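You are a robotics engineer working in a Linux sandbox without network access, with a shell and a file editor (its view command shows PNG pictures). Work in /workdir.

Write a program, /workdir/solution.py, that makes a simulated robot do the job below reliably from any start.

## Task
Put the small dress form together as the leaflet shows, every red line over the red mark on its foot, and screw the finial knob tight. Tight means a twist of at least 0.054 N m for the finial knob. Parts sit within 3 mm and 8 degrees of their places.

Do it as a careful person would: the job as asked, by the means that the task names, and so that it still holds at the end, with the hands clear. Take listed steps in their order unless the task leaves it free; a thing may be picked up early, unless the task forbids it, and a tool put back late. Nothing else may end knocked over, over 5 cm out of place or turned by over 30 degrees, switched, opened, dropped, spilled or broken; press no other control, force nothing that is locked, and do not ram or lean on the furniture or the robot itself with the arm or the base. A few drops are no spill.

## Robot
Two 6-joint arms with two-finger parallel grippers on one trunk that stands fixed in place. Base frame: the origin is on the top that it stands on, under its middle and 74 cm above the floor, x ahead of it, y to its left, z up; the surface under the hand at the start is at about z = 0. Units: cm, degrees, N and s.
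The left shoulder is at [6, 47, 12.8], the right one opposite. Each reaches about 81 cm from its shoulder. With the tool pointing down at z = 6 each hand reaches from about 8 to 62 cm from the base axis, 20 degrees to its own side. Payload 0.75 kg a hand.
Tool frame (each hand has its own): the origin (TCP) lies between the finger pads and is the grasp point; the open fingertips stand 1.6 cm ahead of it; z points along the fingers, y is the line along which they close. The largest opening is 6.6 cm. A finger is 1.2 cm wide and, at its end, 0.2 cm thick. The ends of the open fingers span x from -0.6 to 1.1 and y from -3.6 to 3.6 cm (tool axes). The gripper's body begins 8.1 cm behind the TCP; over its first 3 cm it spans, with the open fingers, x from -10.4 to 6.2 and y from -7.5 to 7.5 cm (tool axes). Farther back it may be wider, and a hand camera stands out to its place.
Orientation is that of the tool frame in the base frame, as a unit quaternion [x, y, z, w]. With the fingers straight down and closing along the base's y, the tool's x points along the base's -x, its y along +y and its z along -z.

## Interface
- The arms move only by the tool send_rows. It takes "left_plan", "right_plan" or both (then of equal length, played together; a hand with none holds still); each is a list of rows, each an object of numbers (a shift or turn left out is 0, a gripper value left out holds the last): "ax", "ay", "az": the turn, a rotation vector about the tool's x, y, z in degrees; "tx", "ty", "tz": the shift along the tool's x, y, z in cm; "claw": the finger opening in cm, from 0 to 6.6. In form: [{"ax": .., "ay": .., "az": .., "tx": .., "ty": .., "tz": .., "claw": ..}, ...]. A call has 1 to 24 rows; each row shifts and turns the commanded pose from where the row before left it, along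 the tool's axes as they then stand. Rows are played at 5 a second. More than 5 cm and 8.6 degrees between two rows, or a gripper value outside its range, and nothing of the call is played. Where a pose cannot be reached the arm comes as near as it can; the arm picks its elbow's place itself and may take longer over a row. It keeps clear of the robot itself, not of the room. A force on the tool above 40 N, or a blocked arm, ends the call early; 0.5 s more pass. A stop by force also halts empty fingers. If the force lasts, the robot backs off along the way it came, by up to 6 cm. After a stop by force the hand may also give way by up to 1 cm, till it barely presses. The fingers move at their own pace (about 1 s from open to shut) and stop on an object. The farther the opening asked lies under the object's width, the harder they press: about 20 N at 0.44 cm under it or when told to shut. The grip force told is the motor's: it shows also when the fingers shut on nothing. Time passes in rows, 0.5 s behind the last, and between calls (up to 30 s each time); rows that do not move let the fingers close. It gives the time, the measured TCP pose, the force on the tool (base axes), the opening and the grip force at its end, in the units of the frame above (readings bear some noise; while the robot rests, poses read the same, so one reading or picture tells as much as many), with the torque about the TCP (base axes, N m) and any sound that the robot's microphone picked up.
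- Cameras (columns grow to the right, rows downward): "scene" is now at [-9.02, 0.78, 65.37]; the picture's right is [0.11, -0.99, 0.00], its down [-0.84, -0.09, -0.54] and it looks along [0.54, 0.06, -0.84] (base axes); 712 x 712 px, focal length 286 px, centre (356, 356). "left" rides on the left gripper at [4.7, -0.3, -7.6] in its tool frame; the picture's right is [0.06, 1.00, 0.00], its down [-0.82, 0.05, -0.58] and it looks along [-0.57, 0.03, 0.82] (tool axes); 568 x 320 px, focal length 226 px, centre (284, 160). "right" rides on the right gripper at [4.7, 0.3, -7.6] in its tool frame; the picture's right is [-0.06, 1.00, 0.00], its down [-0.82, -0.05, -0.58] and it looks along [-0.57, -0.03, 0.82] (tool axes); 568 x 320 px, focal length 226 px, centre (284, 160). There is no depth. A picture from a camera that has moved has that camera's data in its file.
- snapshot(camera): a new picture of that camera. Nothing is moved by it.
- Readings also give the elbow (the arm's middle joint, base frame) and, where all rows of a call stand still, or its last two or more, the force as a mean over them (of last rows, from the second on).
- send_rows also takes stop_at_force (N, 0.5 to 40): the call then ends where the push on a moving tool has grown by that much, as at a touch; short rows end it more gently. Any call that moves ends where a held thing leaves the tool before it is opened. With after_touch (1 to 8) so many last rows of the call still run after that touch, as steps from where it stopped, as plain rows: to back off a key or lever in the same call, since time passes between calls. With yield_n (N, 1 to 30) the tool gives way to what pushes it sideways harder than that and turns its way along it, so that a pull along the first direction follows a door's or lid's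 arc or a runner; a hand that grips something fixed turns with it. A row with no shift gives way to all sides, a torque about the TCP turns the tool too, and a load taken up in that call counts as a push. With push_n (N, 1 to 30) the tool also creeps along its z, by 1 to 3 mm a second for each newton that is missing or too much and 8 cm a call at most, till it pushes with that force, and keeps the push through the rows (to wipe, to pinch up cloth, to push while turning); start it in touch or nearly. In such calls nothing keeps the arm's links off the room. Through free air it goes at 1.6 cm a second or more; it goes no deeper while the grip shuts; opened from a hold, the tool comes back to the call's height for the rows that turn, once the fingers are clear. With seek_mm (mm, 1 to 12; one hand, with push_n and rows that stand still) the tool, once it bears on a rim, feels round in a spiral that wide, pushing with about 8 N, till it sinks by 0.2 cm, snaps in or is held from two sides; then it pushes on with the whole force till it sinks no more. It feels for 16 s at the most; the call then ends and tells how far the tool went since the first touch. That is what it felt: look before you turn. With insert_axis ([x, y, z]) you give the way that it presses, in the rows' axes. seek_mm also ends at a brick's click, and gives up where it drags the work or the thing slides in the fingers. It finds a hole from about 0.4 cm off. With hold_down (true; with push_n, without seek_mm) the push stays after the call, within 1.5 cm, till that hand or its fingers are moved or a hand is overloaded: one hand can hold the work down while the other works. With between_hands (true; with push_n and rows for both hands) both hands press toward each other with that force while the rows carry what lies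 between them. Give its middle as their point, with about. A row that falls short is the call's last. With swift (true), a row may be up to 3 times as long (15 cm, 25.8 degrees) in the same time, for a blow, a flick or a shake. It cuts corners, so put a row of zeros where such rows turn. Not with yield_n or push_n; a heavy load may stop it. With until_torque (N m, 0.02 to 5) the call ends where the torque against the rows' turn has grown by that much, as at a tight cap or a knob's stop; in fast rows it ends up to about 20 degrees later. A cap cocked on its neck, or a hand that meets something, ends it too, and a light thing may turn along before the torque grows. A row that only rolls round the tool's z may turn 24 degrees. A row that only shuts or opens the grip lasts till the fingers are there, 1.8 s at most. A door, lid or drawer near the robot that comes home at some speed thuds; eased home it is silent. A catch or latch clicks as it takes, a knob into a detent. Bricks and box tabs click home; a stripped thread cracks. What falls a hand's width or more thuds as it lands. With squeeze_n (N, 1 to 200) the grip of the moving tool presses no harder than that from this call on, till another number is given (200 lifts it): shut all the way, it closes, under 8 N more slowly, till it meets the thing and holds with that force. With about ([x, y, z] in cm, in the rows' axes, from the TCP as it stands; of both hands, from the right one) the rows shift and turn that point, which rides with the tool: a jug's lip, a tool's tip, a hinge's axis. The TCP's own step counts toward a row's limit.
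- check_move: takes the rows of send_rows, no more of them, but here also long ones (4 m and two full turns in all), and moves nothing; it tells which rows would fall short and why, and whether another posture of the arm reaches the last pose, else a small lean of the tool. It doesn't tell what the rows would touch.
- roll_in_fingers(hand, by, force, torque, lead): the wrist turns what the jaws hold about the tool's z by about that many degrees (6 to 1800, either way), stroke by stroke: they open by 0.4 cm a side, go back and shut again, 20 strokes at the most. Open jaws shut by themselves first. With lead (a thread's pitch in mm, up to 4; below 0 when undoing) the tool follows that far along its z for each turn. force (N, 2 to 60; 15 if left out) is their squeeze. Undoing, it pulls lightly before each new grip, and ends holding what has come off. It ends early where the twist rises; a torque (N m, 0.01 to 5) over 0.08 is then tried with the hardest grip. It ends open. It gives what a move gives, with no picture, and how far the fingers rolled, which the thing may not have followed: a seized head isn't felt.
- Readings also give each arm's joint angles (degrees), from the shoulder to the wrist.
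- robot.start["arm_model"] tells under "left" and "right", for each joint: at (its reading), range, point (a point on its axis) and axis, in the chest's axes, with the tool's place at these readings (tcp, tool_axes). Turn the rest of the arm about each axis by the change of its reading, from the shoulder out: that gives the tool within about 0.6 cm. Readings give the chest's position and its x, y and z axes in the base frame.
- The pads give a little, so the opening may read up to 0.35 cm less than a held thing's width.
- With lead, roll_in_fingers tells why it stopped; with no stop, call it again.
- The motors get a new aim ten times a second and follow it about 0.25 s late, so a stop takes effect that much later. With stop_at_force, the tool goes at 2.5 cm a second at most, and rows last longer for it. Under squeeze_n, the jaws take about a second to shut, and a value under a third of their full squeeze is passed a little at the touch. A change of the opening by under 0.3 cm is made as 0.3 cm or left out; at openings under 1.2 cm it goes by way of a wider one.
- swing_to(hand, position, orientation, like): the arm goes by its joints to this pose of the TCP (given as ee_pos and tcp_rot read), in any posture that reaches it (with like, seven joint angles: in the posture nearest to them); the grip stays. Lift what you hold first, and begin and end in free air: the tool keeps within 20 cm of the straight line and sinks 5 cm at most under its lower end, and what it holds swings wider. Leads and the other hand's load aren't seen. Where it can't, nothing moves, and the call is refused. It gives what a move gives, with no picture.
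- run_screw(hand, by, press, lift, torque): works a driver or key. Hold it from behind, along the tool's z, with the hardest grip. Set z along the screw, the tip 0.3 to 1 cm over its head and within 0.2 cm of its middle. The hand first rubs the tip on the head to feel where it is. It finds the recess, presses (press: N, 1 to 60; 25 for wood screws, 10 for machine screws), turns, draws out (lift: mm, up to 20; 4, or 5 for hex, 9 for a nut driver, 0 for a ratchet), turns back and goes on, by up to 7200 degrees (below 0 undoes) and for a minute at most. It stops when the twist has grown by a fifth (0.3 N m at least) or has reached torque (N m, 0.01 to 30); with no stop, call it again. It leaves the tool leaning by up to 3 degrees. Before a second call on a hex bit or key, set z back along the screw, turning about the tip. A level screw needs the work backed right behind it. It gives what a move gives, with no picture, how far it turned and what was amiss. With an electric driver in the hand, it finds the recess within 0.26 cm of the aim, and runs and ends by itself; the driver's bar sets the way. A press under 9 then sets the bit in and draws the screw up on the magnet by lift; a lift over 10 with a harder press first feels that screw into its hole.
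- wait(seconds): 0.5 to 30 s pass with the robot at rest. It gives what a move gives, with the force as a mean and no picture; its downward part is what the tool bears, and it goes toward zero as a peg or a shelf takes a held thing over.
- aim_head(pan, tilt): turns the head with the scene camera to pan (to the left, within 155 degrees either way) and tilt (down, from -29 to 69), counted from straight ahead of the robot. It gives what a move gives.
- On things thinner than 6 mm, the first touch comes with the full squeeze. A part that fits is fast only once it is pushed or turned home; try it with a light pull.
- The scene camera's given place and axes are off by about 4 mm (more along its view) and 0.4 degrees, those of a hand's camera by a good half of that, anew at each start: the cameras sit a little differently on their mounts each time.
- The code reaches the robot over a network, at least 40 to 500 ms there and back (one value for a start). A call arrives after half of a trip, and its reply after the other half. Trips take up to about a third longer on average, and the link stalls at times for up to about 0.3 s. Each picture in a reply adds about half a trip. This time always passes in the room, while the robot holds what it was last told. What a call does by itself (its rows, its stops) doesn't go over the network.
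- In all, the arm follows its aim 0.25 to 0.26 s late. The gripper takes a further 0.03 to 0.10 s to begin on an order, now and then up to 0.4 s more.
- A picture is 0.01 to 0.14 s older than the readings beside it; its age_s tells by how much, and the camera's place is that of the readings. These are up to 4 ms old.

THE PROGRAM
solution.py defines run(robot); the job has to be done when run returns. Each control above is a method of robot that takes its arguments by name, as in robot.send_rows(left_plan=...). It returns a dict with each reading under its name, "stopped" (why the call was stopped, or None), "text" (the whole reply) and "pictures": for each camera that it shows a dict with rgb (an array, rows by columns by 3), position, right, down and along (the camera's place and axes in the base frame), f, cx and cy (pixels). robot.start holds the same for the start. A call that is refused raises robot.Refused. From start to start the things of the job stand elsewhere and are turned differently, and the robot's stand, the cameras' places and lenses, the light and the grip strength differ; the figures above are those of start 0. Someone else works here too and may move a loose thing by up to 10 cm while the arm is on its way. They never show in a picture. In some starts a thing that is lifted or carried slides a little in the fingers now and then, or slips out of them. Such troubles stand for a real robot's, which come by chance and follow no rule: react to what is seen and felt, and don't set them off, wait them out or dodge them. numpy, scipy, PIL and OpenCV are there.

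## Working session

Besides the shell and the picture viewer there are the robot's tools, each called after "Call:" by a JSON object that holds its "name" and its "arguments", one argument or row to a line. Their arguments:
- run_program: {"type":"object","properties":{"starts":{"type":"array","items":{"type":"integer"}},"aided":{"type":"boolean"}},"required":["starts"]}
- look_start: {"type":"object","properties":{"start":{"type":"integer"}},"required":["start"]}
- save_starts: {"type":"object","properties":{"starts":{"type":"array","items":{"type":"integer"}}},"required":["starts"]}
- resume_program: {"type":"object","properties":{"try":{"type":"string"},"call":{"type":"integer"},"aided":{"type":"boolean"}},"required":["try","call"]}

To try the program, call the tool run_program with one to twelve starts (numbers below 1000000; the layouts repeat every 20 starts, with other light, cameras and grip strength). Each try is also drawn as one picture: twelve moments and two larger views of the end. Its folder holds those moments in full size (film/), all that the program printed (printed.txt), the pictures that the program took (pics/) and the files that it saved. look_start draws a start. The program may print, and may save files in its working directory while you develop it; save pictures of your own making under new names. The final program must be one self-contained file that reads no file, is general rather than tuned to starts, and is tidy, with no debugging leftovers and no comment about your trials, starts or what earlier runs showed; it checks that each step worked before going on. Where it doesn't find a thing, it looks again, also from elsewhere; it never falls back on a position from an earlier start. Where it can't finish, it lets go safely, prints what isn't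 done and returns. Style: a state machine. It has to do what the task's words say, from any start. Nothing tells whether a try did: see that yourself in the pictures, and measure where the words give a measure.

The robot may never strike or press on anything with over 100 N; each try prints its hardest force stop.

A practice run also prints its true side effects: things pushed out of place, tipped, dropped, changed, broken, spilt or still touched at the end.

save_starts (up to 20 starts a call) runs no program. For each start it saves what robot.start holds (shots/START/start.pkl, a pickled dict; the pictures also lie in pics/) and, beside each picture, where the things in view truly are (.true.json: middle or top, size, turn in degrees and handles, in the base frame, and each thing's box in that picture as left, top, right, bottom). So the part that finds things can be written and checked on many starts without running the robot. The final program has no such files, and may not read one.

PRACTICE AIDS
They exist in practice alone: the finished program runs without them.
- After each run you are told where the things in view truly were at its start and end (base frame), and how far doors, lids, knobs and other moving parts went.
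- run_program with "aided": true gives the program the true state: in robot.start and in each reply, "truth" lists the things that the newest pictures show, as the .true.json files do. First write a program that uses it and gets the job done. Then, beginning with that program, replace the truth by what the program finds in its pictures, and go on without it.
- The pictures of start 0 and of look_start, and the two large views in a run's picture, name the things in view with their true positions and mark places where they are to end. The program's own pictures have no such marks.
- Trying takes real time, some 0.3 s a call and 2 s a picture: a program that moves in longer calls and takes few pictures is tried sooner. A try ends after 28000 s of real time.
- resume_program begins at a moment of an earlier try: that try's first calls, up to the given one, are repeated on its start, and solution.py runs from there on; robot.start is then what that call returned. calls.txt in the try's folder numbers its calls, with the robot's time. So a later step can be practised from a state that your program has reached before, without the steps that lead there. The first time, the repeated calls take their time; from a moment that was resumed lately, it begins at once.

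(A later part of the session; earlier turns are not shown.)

View /workdir/pics/m0.png

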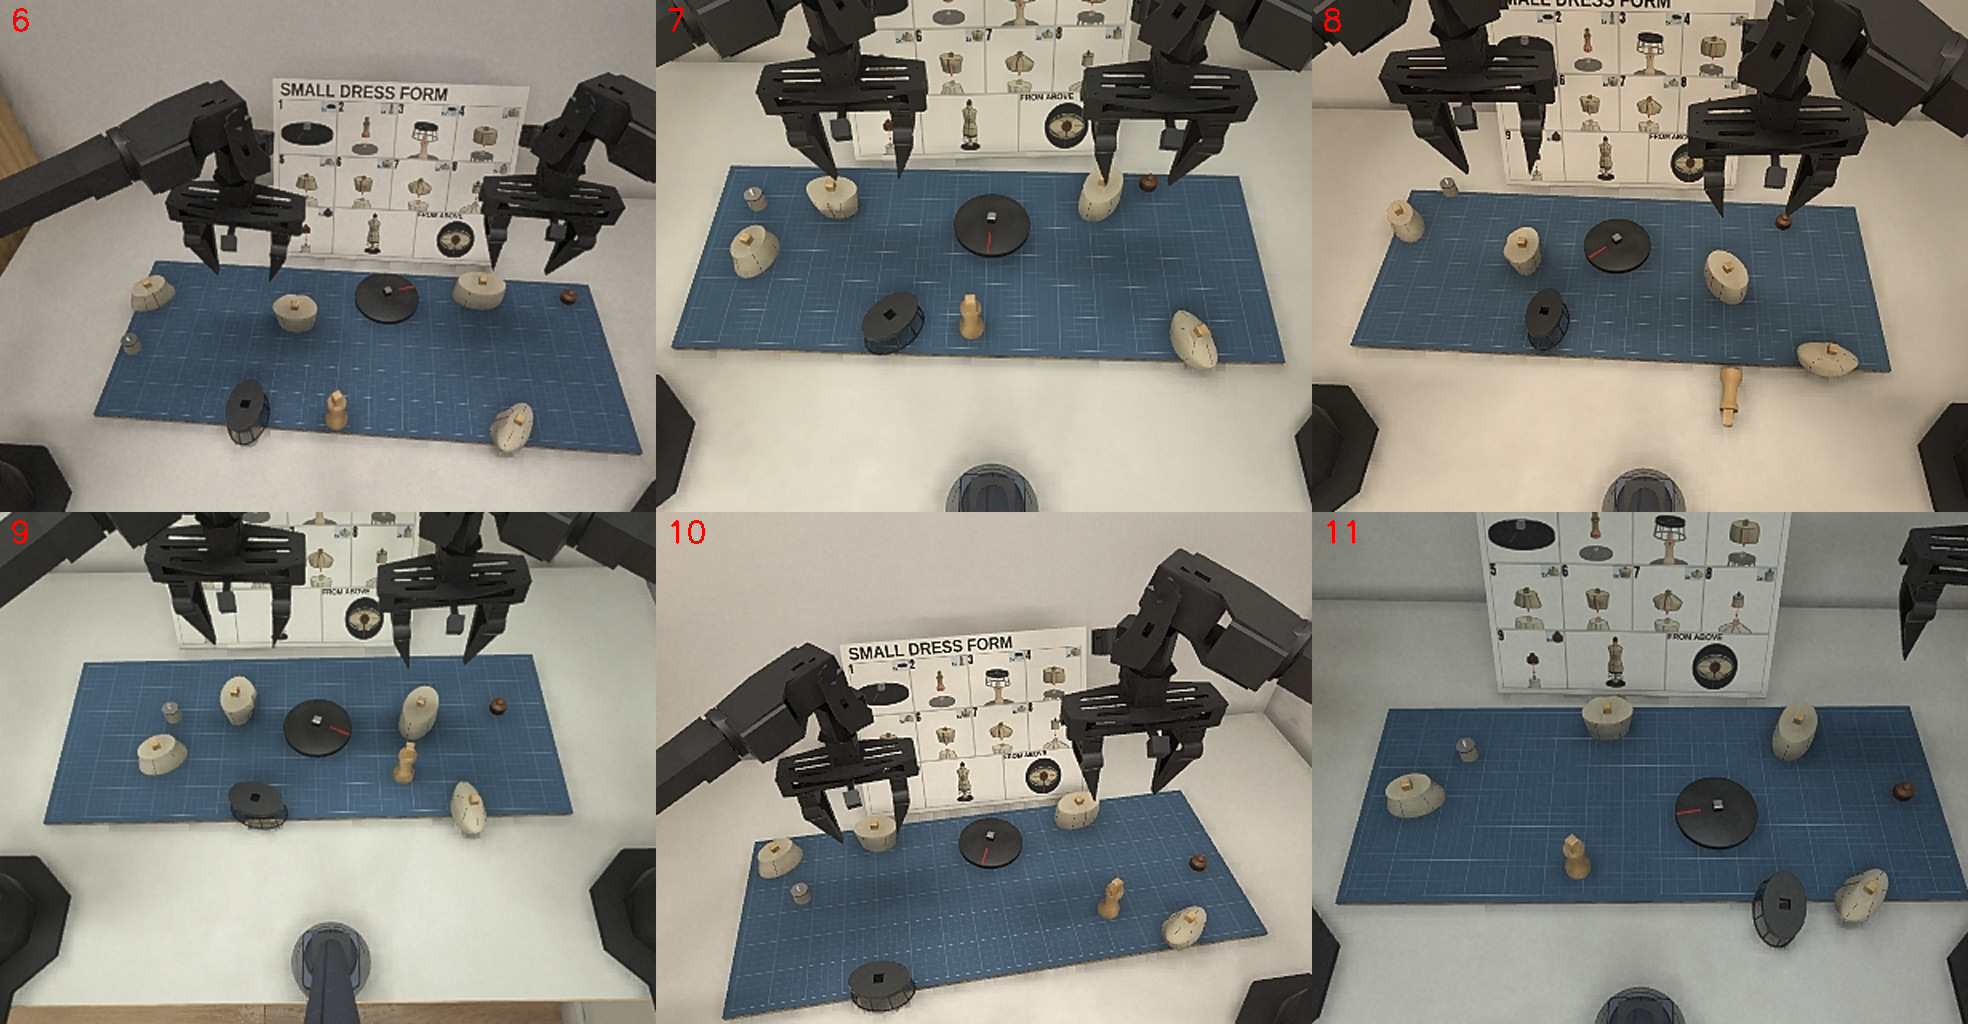

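View /workdir/pics/m1.png

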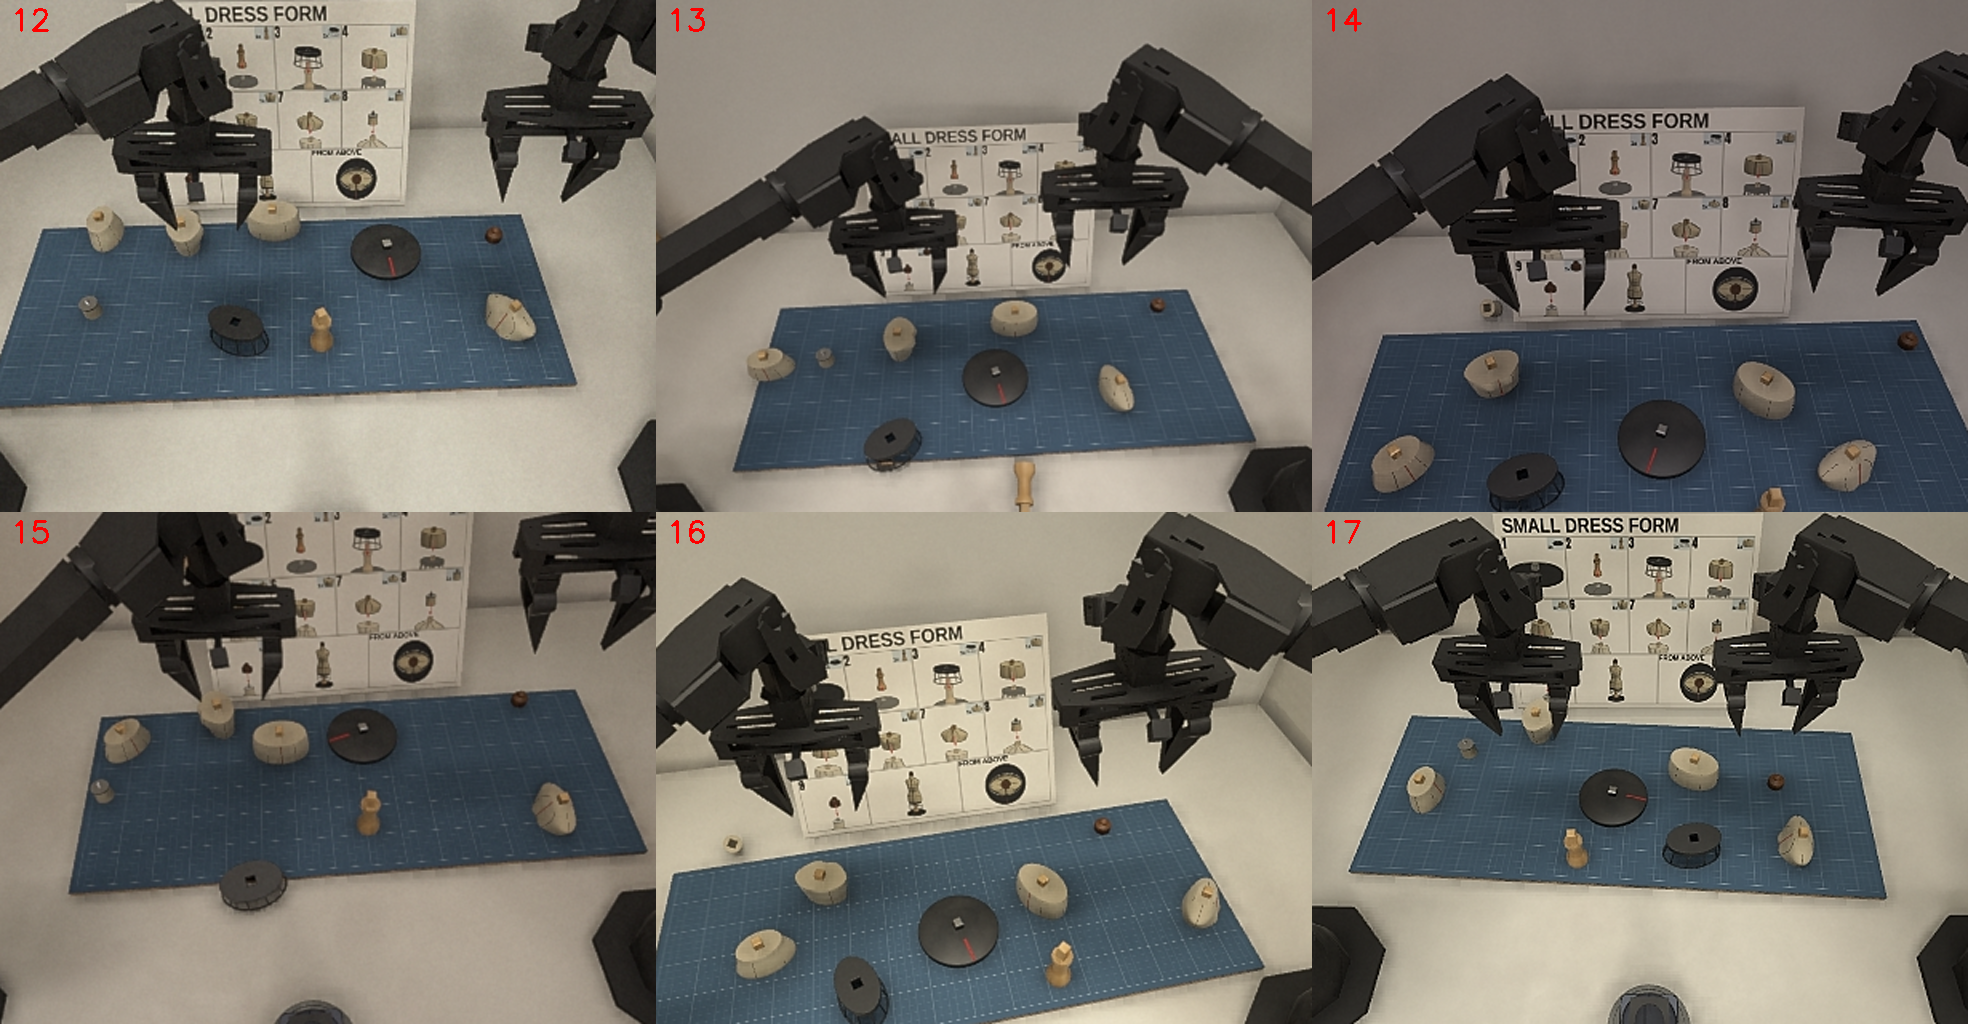

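```bash
mkdir -p /workdir/dev; cd /workdir; cat > dev/base.py <<'EOF'
import numpy as np, pickle, os, sys, time
from scipy.spatial.transform import Rotation as Rot

def R_of(q): return Rot.from_quat(q).as_matrix()
def rotz(d): return Rot.from_euler('z', d, degrees=True).as_matrix()
def roty(d): return Rot.from_euler('y', d, degrees=True).as_matrix()
def rotx(d): return Rot.from_euler('x', d, degrees=True).as_matrix()
DOWN = np.diag([-1., 1., -1.])
CAM = {'left': (np.array([4.7,-0.3,-7.6]), np.array([[0.06,1,0],[-0.82,0.05,-0.58],[-0.57,0.03,0.82]]).T),
       'right': (np.array([4.7,0.3,-7.6]), np.array([[-0.06,1,0],[-0.82,-0.05,-0.58],[-0.57,-0.03,0.82]]).T)}

class Bot:
    def __init__(s, robot):
        s.r = robot; s.last = robot.start; s.log = []
        s.cmd = {h: s.meas(h) for h in ('left', 'right')}
    def meas(s, h):
        return np.array(s.last[h+'_ee_pos'], float), R_of(s.last[h+'_tcp_rot'])
    def call(s, name, tag=None, **kw):
        out = getattr(s.r, name)(**kw)
        if 'left_ee_pos' in out: s.last = out
        s.log.append((name, tag, kw, out, {h: (s.cmd[h][0].copy(), s.cmd[h][1].copy()) for h in s.cmd}))
        return out
    def rows(s, h, p, R, step=3.0, astep=8.0, claw=None):
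        p0, R0 = s.cmd[h]
        rv = Rot.from_matrix(R0.T @ R).as_rotvec()
        n = max(1, int(np.ceil(max(np.linalg.norm(p-p0)/step, np.degrees(np.linalg.norm(rv))/astep))))
        rows = []; Rc = R0
        for i in range(n):
            t = Rc.T @ (p-p0)/n; a = np.degrees(rv)/n
            row = dict(tx=t[0], ty=t[1], tz=t[2], ax=a[0], ay=a[1], az=a[2])
            if claw is not None: row['claw'] = claw
            rows.append({k: float(v) for k, v in row.items()})
            Rc = Rc @ Rot.from_rotvec(rv/n).as_matrix()
        return rows
    def move(s, h, p, R, step=3.0, astep=8.0, claw=None, still=0, tag=None, **kw):
        p = np.array(p, float)
        rows = s.rows(h, p, R, step, astep, claw) + [{}]*still
        s.cmd[h] = (p, R)
        for i in range(0, len(rows), 24):
            out = s.call('send_rows', tag, **{h+'_plan': rows[i:i+24]}, **kw)
            if out['stopped']: print('STOP', out['stopped']); break
        pm, Rm = s.meas(h)
        print(tag, h, 'cmd', np.round(p,2), 'err', np.round(pm-p,2), np.round(Rot.from_matrix(Rm@R.T).as_rotvec(degrees=True),2), 'F', out[h+'_contact_force'], 'J', out[h+'_joint angles'], 't', out['clock'], list(out.get('pictures',{})))
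        return out
    def save(s, name='log.pkl'):
        pickle.dump((s.r.start, s.log), open(name, 'wb'))
EOF
cat > dev/e1.py <<'EOF'
def run(robot):
    print(os.getcwd(), os.listdir('.'), sys.version, os.cpu_count())
    try: print(os.listdir('/workdir'))
    except Exception as e: print(e)
    print([m for m in dir(robot) if not m.startswith('_')])
    b = Bot(robot)
    print(robot.start.keys())
    o = b.move('left', [30, 35, 25], DOWN)
    print(o['text'], o.keys())
    o = b.move('right', [30, -35, 25], DOWN)
    o = b.call('snapshot', camera='scene'); print(o['text'], o.keys())
    # leaflet
    for (x,y,z,t) in [(42,4,24,-25),(51,14,24,-25),(51,4,24,-25),(51,-6,24,-25),(48,-6,15,-20),(48,4,15,-20),(48,14,15,-20)]:
        o = b.move('right', [x,y,z], roty(t)@DOWN)
        o = b.call('snapshot', camera='right')
    print(o['text'])
    o = b.call('check_move', right_plan=[dict(tz=-50)]); print(o)
    b.save()
EOF
cat dev/base.py dev/e1.py > solution.py
```

```text
(no output)
```

Call:
{"name": "run_program", "arguments": {
  "starts": [0],
  "aided": true
}}

```text
start 0: the program ran to its end; ended at 16 s after 18 calls; force stops 0; side effects: none; picture: runs/003_start0/film.png
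truly, at the start (base frame, cm): dress form foot middle [39.1, 4.0, 2.3], turned -92.0 degrees; turned column middle [23.2, 3.9, 4.8], turned -149.0 degrees; hem cage middle [27.1, -8.7, 3.0], turned -32.0 degrees; hip section middle [38.9, -11.5, 3.5], turned 109.0 degrees; waist section middle [51.7, 32.7, 3.2], turned 19.0 degrees; bust section middle [46.0, 18.3, 3.6], turned -106.0 degrees; shoulder section middle [24.5, -22.5, 3.2], turned 169.0 degrees; neck section middle [41.5, 36.9, 2.5], turned 89.0 degrees; finial knob middle [34.4, -30.5, 2.2], turned 118.0 degrees; dress form work board middle [36.1, 4.1, 0.5], turned -92.0 degrees; dress form leaflet middle [65.5, 4.1, 13.3], turned -91.0 degrees
truly, at the end (base frame, cm): dress form foot middle [39.1, 4.0, 2.3], turned -92.0 degrees; turned column middle [23.2, 3.9, 4.8], turned -149.0 degrees; hem cage middle [27.1, -8.7, 3.0], turned -32.0 degrees; hip section middle [38.9, -11.5, 3.5], turned 109.0 degrees; waist section middle [51.7, 32.7, 3.2], turned 19.0 degrees; bust section middle [46.0, 18.3, 3.6], turned -106.0 degrees; shoulder section middle [24.5, -22.5, 3.2], turned 169.0 degrees; neck section middle [41.5, 36.9, 2.5], turned 89.0 degrees; finial knob middle [34.4, -30.5, 2.2], turned 118.0 degrees; dress form work board middle [36.1, 4.1, 0.5], turned -92.0 degrees; dress form leaflet middle [65.5, 4.1, 13.3], turned -91.0 degrees
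F [4.8, 6.9, 3.0] J [52.6, 18.1, 0.0, 66.9, -16.9, 83.0, 53.0] t 10.0 []
None right cmd [51. -6. 24.] err [-10.66 -15.65  -0.46] [-0.31  4.27 -0.19] F [3.7, 3.6, 1.9] J [43.1, 2.6, 0.0, 88.0, -14.8, 74.7, 45.2] t 11.5 []
None right cmd [48. -6. 15.] err [-11.22 -15.79   0.26] [-0.07  3.9  -0.25] F [2.5, 2.0, 1.0] J [45.0, 1.6, 0.0, 104.1, -12.8, 63.4, 49.9] t 13.0 []
None right cmd [48.  4. 15.] err [-11.47 -15.95   0.3 ] [0.43 3.79 0.19] F [-2.7, -4.1, -1.7] J [54.4, 14.9, 0.0, 86.3, -13.7, 69.4, 58.0] t 14.5 []
None right cmd [48. 14. 15.] err [-11.45 -15.99   0.32] [0.17 3.67 0.38] F [-3.8, -6.3, -2.4] J [60.9, 33.1, 0.0, 57.2, -14.1, 81.6, 61.7] t 16.0 []
taken
{'stopped': None, 'text': 'right hand would fall short: row 1 (row 1: the arm is stretched; short by 36.9 cm and 0.0 degrees; no clear posture reaches the last pose from here)', 'right hand would fall short': 'row 1 (row 1: the arm is stretched; short by 36.9 cm and 0.0 degrees; no clear posture reaches the last pose from here)', 'truth': [{'name': 'dress form foot', 'centre': [39.1, 4.0, 2.3], 'size': [11.2, 11.2, 2.8], 'yaw': -92.0, 'tilt': 0, 'foot_top_z': [0.9, 3.7]}, {'name': 'turned column', 'centre': [23.2, 3.9, 4.8], 'size': [3.2, 3.2, 7.8], 'yaw': -149.0, 'tilt': 0, 'foot_top_z': [0.9, 8.7]}, {'name': 'hem cage', 'centre': [27.1, -8.7, 3.0], 'size': [9.3, 6.1, 4.2], 'yaw': -32.0, 'tilt': 0, 'foot_top_z': [0.9, 5.1]}, {'name': 'hip section', 'centre': [38.9, -11.5, 3.5], 'size': [8.6, 5.5, 5.2], 'yaw': 109.0, 'tilt': 0, 'foot_top_z': [0.9, 6.1]}, {'name': 'waist section', 'centre': [51.7, 32.7, 3.2], 'size': [7.9, 5.1, 4.6], 'yaw': 19.0, 'tilt': 0, 'foot_top_z': [0.9, 5.5]}, {'name': 'bust section', 'centre': [46.0, 18.3, 3.6], 'size': [7.3, 5.4, 5.4], 'yaw': -106.0, 'tilt': 0, 'foot_top_z': [0.9, 6.3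]}, {'name': 'shoulder section', 'centre': [24.5, -22.5, 3.2], 'size': [8.5, 5.1, 4.6], 'yaw': 169.0, 'tilt': 0, 'foot_top_z': [0.9, 5.5]}, {'name': 'neck section', 'centre': [41.5, 36.9, 2.5], 'size': [2.7, 2.7, 3.2], 'yaw': 89.0, 'tilt': 0, 'foot_top_z': [0.9, 4.1]}, {'name': 'finial knob', 'centre': [34.4, -30.5, 2.2], 'size': [2.7, 2.7, 2.5], 'yaw': 118.0, 'tilt': 0, 'foot_top_z': [0.9, 3.4]}, {'name': 'dress form work board', 'centre': [36.1, 4.1, 0.5], 'size': [80.0, 32.0, 0.9], 'yaw': -92.0, 'tilt': 0, 'foot_top_z': [0.0, 0.9]}, {'name': 'dress form leaflet', 'centre': [65.5, 4.1, 13.3], 'size': [42.0, 19.3, 26.5], 'yaw': -91.0, 'tilt': 0, 'foot_top_z': [0.0, 26.5]}], 'pictures': {}}
```

```bash
cd /workdir/runs/003_start0; ls -R | head -70; cat printed.txt; cat calls.txt
```

```text
.:
calls.txt
film
film.png
log.pkl
pics
printed.txt
solution.py

./film:
00_0s.png
01_0s.png
02_4s.png
03_4s.png
04_4s.png
05_10s.png
06_10s.png
07_16s.png
08_16s.png
09_16s.png
10_16s.png
11_16s.png

./pics:
000_left.json
000_left.png
000_right.json
000_right.png
000_scene.json
000_scene.png
003_scene.json
003_scene.png
005_right.json
005_right.png
007_right.json
007_right.png
010_right.json
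010_right.png
012_right.json
012_right.png
014_right.json
014_right.png
016_right.json
016_right.png
019_right.json
019_right.png
/workdir/runs/003_start0 ['.link', 'solution.py', 'printed.txt', 'pics'] 3.13.15 (main, Aug  5 2026, 12:25:43) [GCC 15.3.0] 2
['shots', 'solution.py', 'dev', 'pics', 'start0', 'runs']
['Refused', 'start']
dict_keys(['stopped', 'text', 'clock', 'left_ee_pos', 'left_tcp_rot', 'left_contact_force', 'left_wrist_torque', 'left_width', 'left_finger_force', 'left_joint angles', 'left_elbow', 'right_ee_pos', 'right_tcp_rot', 'right_contact_force', 'right_wrist_torque', 'right_width', 'right_finger_force', 'right_joint angles', 'right_elbow', 'chest position', 'chest axes', 'head pan, tilt', 'truth', 'pictures', 'arm_model'])
None left cmd [30. 35. 25.] err [ 0.31 -0.17 -0.11] [-0.34  0.23 -0.11] F [4.8, -1.3, 2.2] J [26.4, -16.3, 0.0, 103.3, 0.3, 93.1, 26.3] t 2.2 []
clock: 2.2
left_ee_pos: [30.31, 34.83, 24.89]
left_tcp_rot: [0.001, 1.0, -0.003, -0.002]
left_contact_force: [4.8, -1.3, 2.2]
left_wrist_torque: [0.02, -0.18, 0.02]
left_width: 6.6
left_finger_force: 0.1
left_joint angles: [26.4, -16.3, 0.0, 103.3, 0.3, 93.1, 26.3]
left_elbow: [3.61, 48.2, 43.31]
right_ee_pos: [32.11, -14.54, 22.12]
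right_tcp_rot: [-0.003, 1.0, -0.005, -0.004]
right_contact_force: [0.7, 2.2, 0.9]
right_wrist_torque: [-0.01, 0.02, -0.04]
right_width: 6.6
right_finger_force: 0.2
right_joint angles: [51.2, 11.7, 0.0, 76.1, 0.0, 92.9, 50.8]
right_elbow: [13.49, -37.71, 40.98]
left joints allow a turn about the tool's z of: [200.0, -140.0]
chest position: [-0.01, 0.01, 12.82]
chest axes: [[1.0, 0.0, 0.0], [0.0, 1.0, 0.0], [0.0, 0.0, 1.0]]
head pan, tilt: [6.4, 57.3] dict_keys(['stopped', 'text', 'clock', 'left_ee_pos', 'left_tcp_rot', 'left_contact_force', 'left_wrist_torque', 'left_width', 'left_finger_force', 'left_joint angles', 'left_elbow', 'right_ee_pos', 'right_tcp_rot', 'right_contact_force', 'right_wrist_torque', 'right_width', 'right_finger_force', 'right_joint angles', 'right_elbow', "left joints allow a turn about the tool's z of", 'chest position', 'chest axes', 'head pan, tilt', 'truth', 'pictures'])
None right cmd [ 30. -35.  25.] err [ 0.2   0.12 -0.01] [ 0.23 -0.11  0.  ] F [3.8, 2.2, 2.3] J [26.5, -16.7, 0.0, 103.5, 0.2, 93.1, 26.5] t 4.2 []
taken dict_keys(['stopped', 'text', 'taken', 'truth', 'pictures'])
None right cmd [42.  4. 24.] err [-1.78 -5.91  0.25] [ 0.14  3.8  -0.09] F [-1.6, -5.3, -1.1] J [59.1, 46.7, 0.0, 15.9, -18.7, 105.3, 52.3] t 7.4 []
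None right cmd [51. 14. 24.] err [-10.72 -15.83   0.24] [0.34 3.68 0.07] F [-0.6, -2.7, 0.1] J [59.1, 47.7, 0.0, 13.8, -18.7, 106.1, 51.9] t 8.5 []
None right cmd [51.  4. 24.] err [-10.69 -15.61  -0.57] [-0.65  4.27 -0.26] F [4.8, 6.9, 3.0] J [52.6, 18.1, 0.0, 66.9, -16.9, 83.0, 53.0] t 10.0 []
None right cmd [51. -6. 24.] err [-10.66 -15.65  -0.46] [-0.31  4.27 -0.19] F [3.7, 3.6, 1.9] J [43.1, 2.6, 0.0, 88.0, -14.8, 74.7, 45.2] t 11.5 []
None right cmd [48. -6. 15.] err [-11.22 -15.79   0.26] [-0.07  3.9  -0.25] F [2.5, 2.0, 1.0] J [45.0, 1.6, 0.0, 104.1, -12.8, 63.4, 49.9] t 13.0 []
None right cmd [48.  4. 15.] err [-11.47 -15.95   0.3 ] [0.43 3.79 0.19] F [-2.7, -4.1, -1.7] J [54.4, 14.9, 0.0, 86.3, -13.7, 69.4, 58.0] t 14.5 []
None right cmd [48. 14. 15.] err [-11.45 -15.99   0.32] [0.17 3.67 0.38] F [-3.8, -6.3, -2.4] J [60.9, 33.1, 0.0, 57.2, -14.1, 81.6, 61.7] t 16.0 []
taken
{'stopped': None, 'text': 'right hand would fall short: row 1 (row 1: the arm is stretched; short by 36.9 cm and 0.0 degrees; no clear posture reaches the last pose from here)', 'right hand would fall short': 'row 1 (row 1: the arm is stretched; short by 36.9 cm and 0.0 degrees; no clear posture reaches the last pose from here)', 'truth': [{'name': 'dress form foot', 'centre': [39.1, 4.0, 2.3], 'size': [11.2, 11.2, 2.8], 'yaw': -92.0, 'tilt': 0, 'foot_top_z': [0.9, 3.7]}, {'name': 'turned column', 'centre': [23.2, 3.9, 4.8], 'size': [3.2, 3.2, 7.8], 'yaw': -149.0, 'tilt': 0, 'foot_top_z': [0.9, 8.7]}, {'name': 'hem cage', 'centre': [27.1, -8.7, 3.0], 'size': [9.3, 6.1, 4.2], 'yaw': -32.0, 'tilt': 0, 'foot_top_z': [0.9, 5.1]}, {'name': 'hip section', 'centre': [38.9, -11.5, 3.5], 'size': [8.6, 5.5, 5.2], 'yaw': 109.0, 'tilt': 0, 'foot_top_z': [0.9, 6.1]}, {'name': 'waist section', 'centre':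 [51.7, 32.7, 3.2], 'size': [7.9, 5.1, 4.6], 'yaw': 19.0, 'tilt': 0, 'foot_top_z': [0.9, 5.5]}, {'name': 'bust section', 'centre': [46.0, 18.3, 3.6], 'size': [7.3, 5.4, 5.4], 'yaw': -106.0, 'tilt': 0, 'foot_top_z': [0.9, 6.3]}, {'name': 'shoulder section', 'centre': [24.5, -22.5, 3.2], 'size': [8.5, 5.1, 4.6], 'yaw': 169.0, 'tilt': 0, 'foot_top_z': [0.9, 5.5]}, {'name': 'neck section', 'centre': [41.5, 36.9, 2.5], 'size': [2.7, 2.7, 3.2], 'yaw': 89.0, 'tilt': 0, 'foot_top_z': [0.9, 4.1]}, {'name': 'finial knob', 'centre': [34.4, -30.5, 2.2], 'size': [2.7, 2.7, 2.5], 'yaw': 118.0, 'tilt': 0, 'foot_top_z': [0.9, 3.4]}, {'name': 'dress form work board', 'centre': [36.1, 4.1, 0.5], 'size': [80.0, 32.0, 0.9], 'yaw': -92.0, 'tilt': 0, 'foot_top_z': [0.0, 0.9]}, {'name': 'dress form leaflet', 'centre': [65.5, 4.1, 13.3], 'size': [42.0, 19.3, 26.5], 'yaw': -91.0, 'tilt': 0, 'foot_top_z': [0.0, 26.5]}], 'pictures': {}}
1 2.2 s send_rows
2 4.2 s send_rows
3 4.2 s snapshot
4 7.4 s send_rows
5 7.5 s snapshot
6 8.5 s send_rows
7 8.5 s snapshot
8 10.0 s send_rows
9 10.1 s snapshot
10 11.5 s send_rows
11 11.6 s snapshot
12 13.0 s send_rows
13 13.1 s snapshot
14 14.5 s send_rows
15 14.6 s snapshot
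16 16.0 s send_rows
17 16.1 s snapshot
18 16.2 s check_move
```

```bash
cd /workdir/runs/003_start0; python3 -c "
import cv2, numpy as np
ims=[cv2.resize(cv2.rotate(cv2.imread(f'pics/{n:03d}_right.png'),cv2.ROTATE_180),None,fx=1.7,fy=1.7,interpolation=cv2.INTER_CUBIC) for n in (5,10,16,19)]
cv2.imwrite('/workdir/pics/m.png',np.vstack([np.hstack(ims[:2]),np.hstack(ims[2:])]))
im=cv2.imread('pics/003_scene.png')
cv2.imwrite('/workdir/pics/m1.png',cv2.resize(im[160:440,180:540],None,fx=4.5,fy=4.5,interpolation=cv2.INTER_CUBIC))
"
```

```text
(no output)
```

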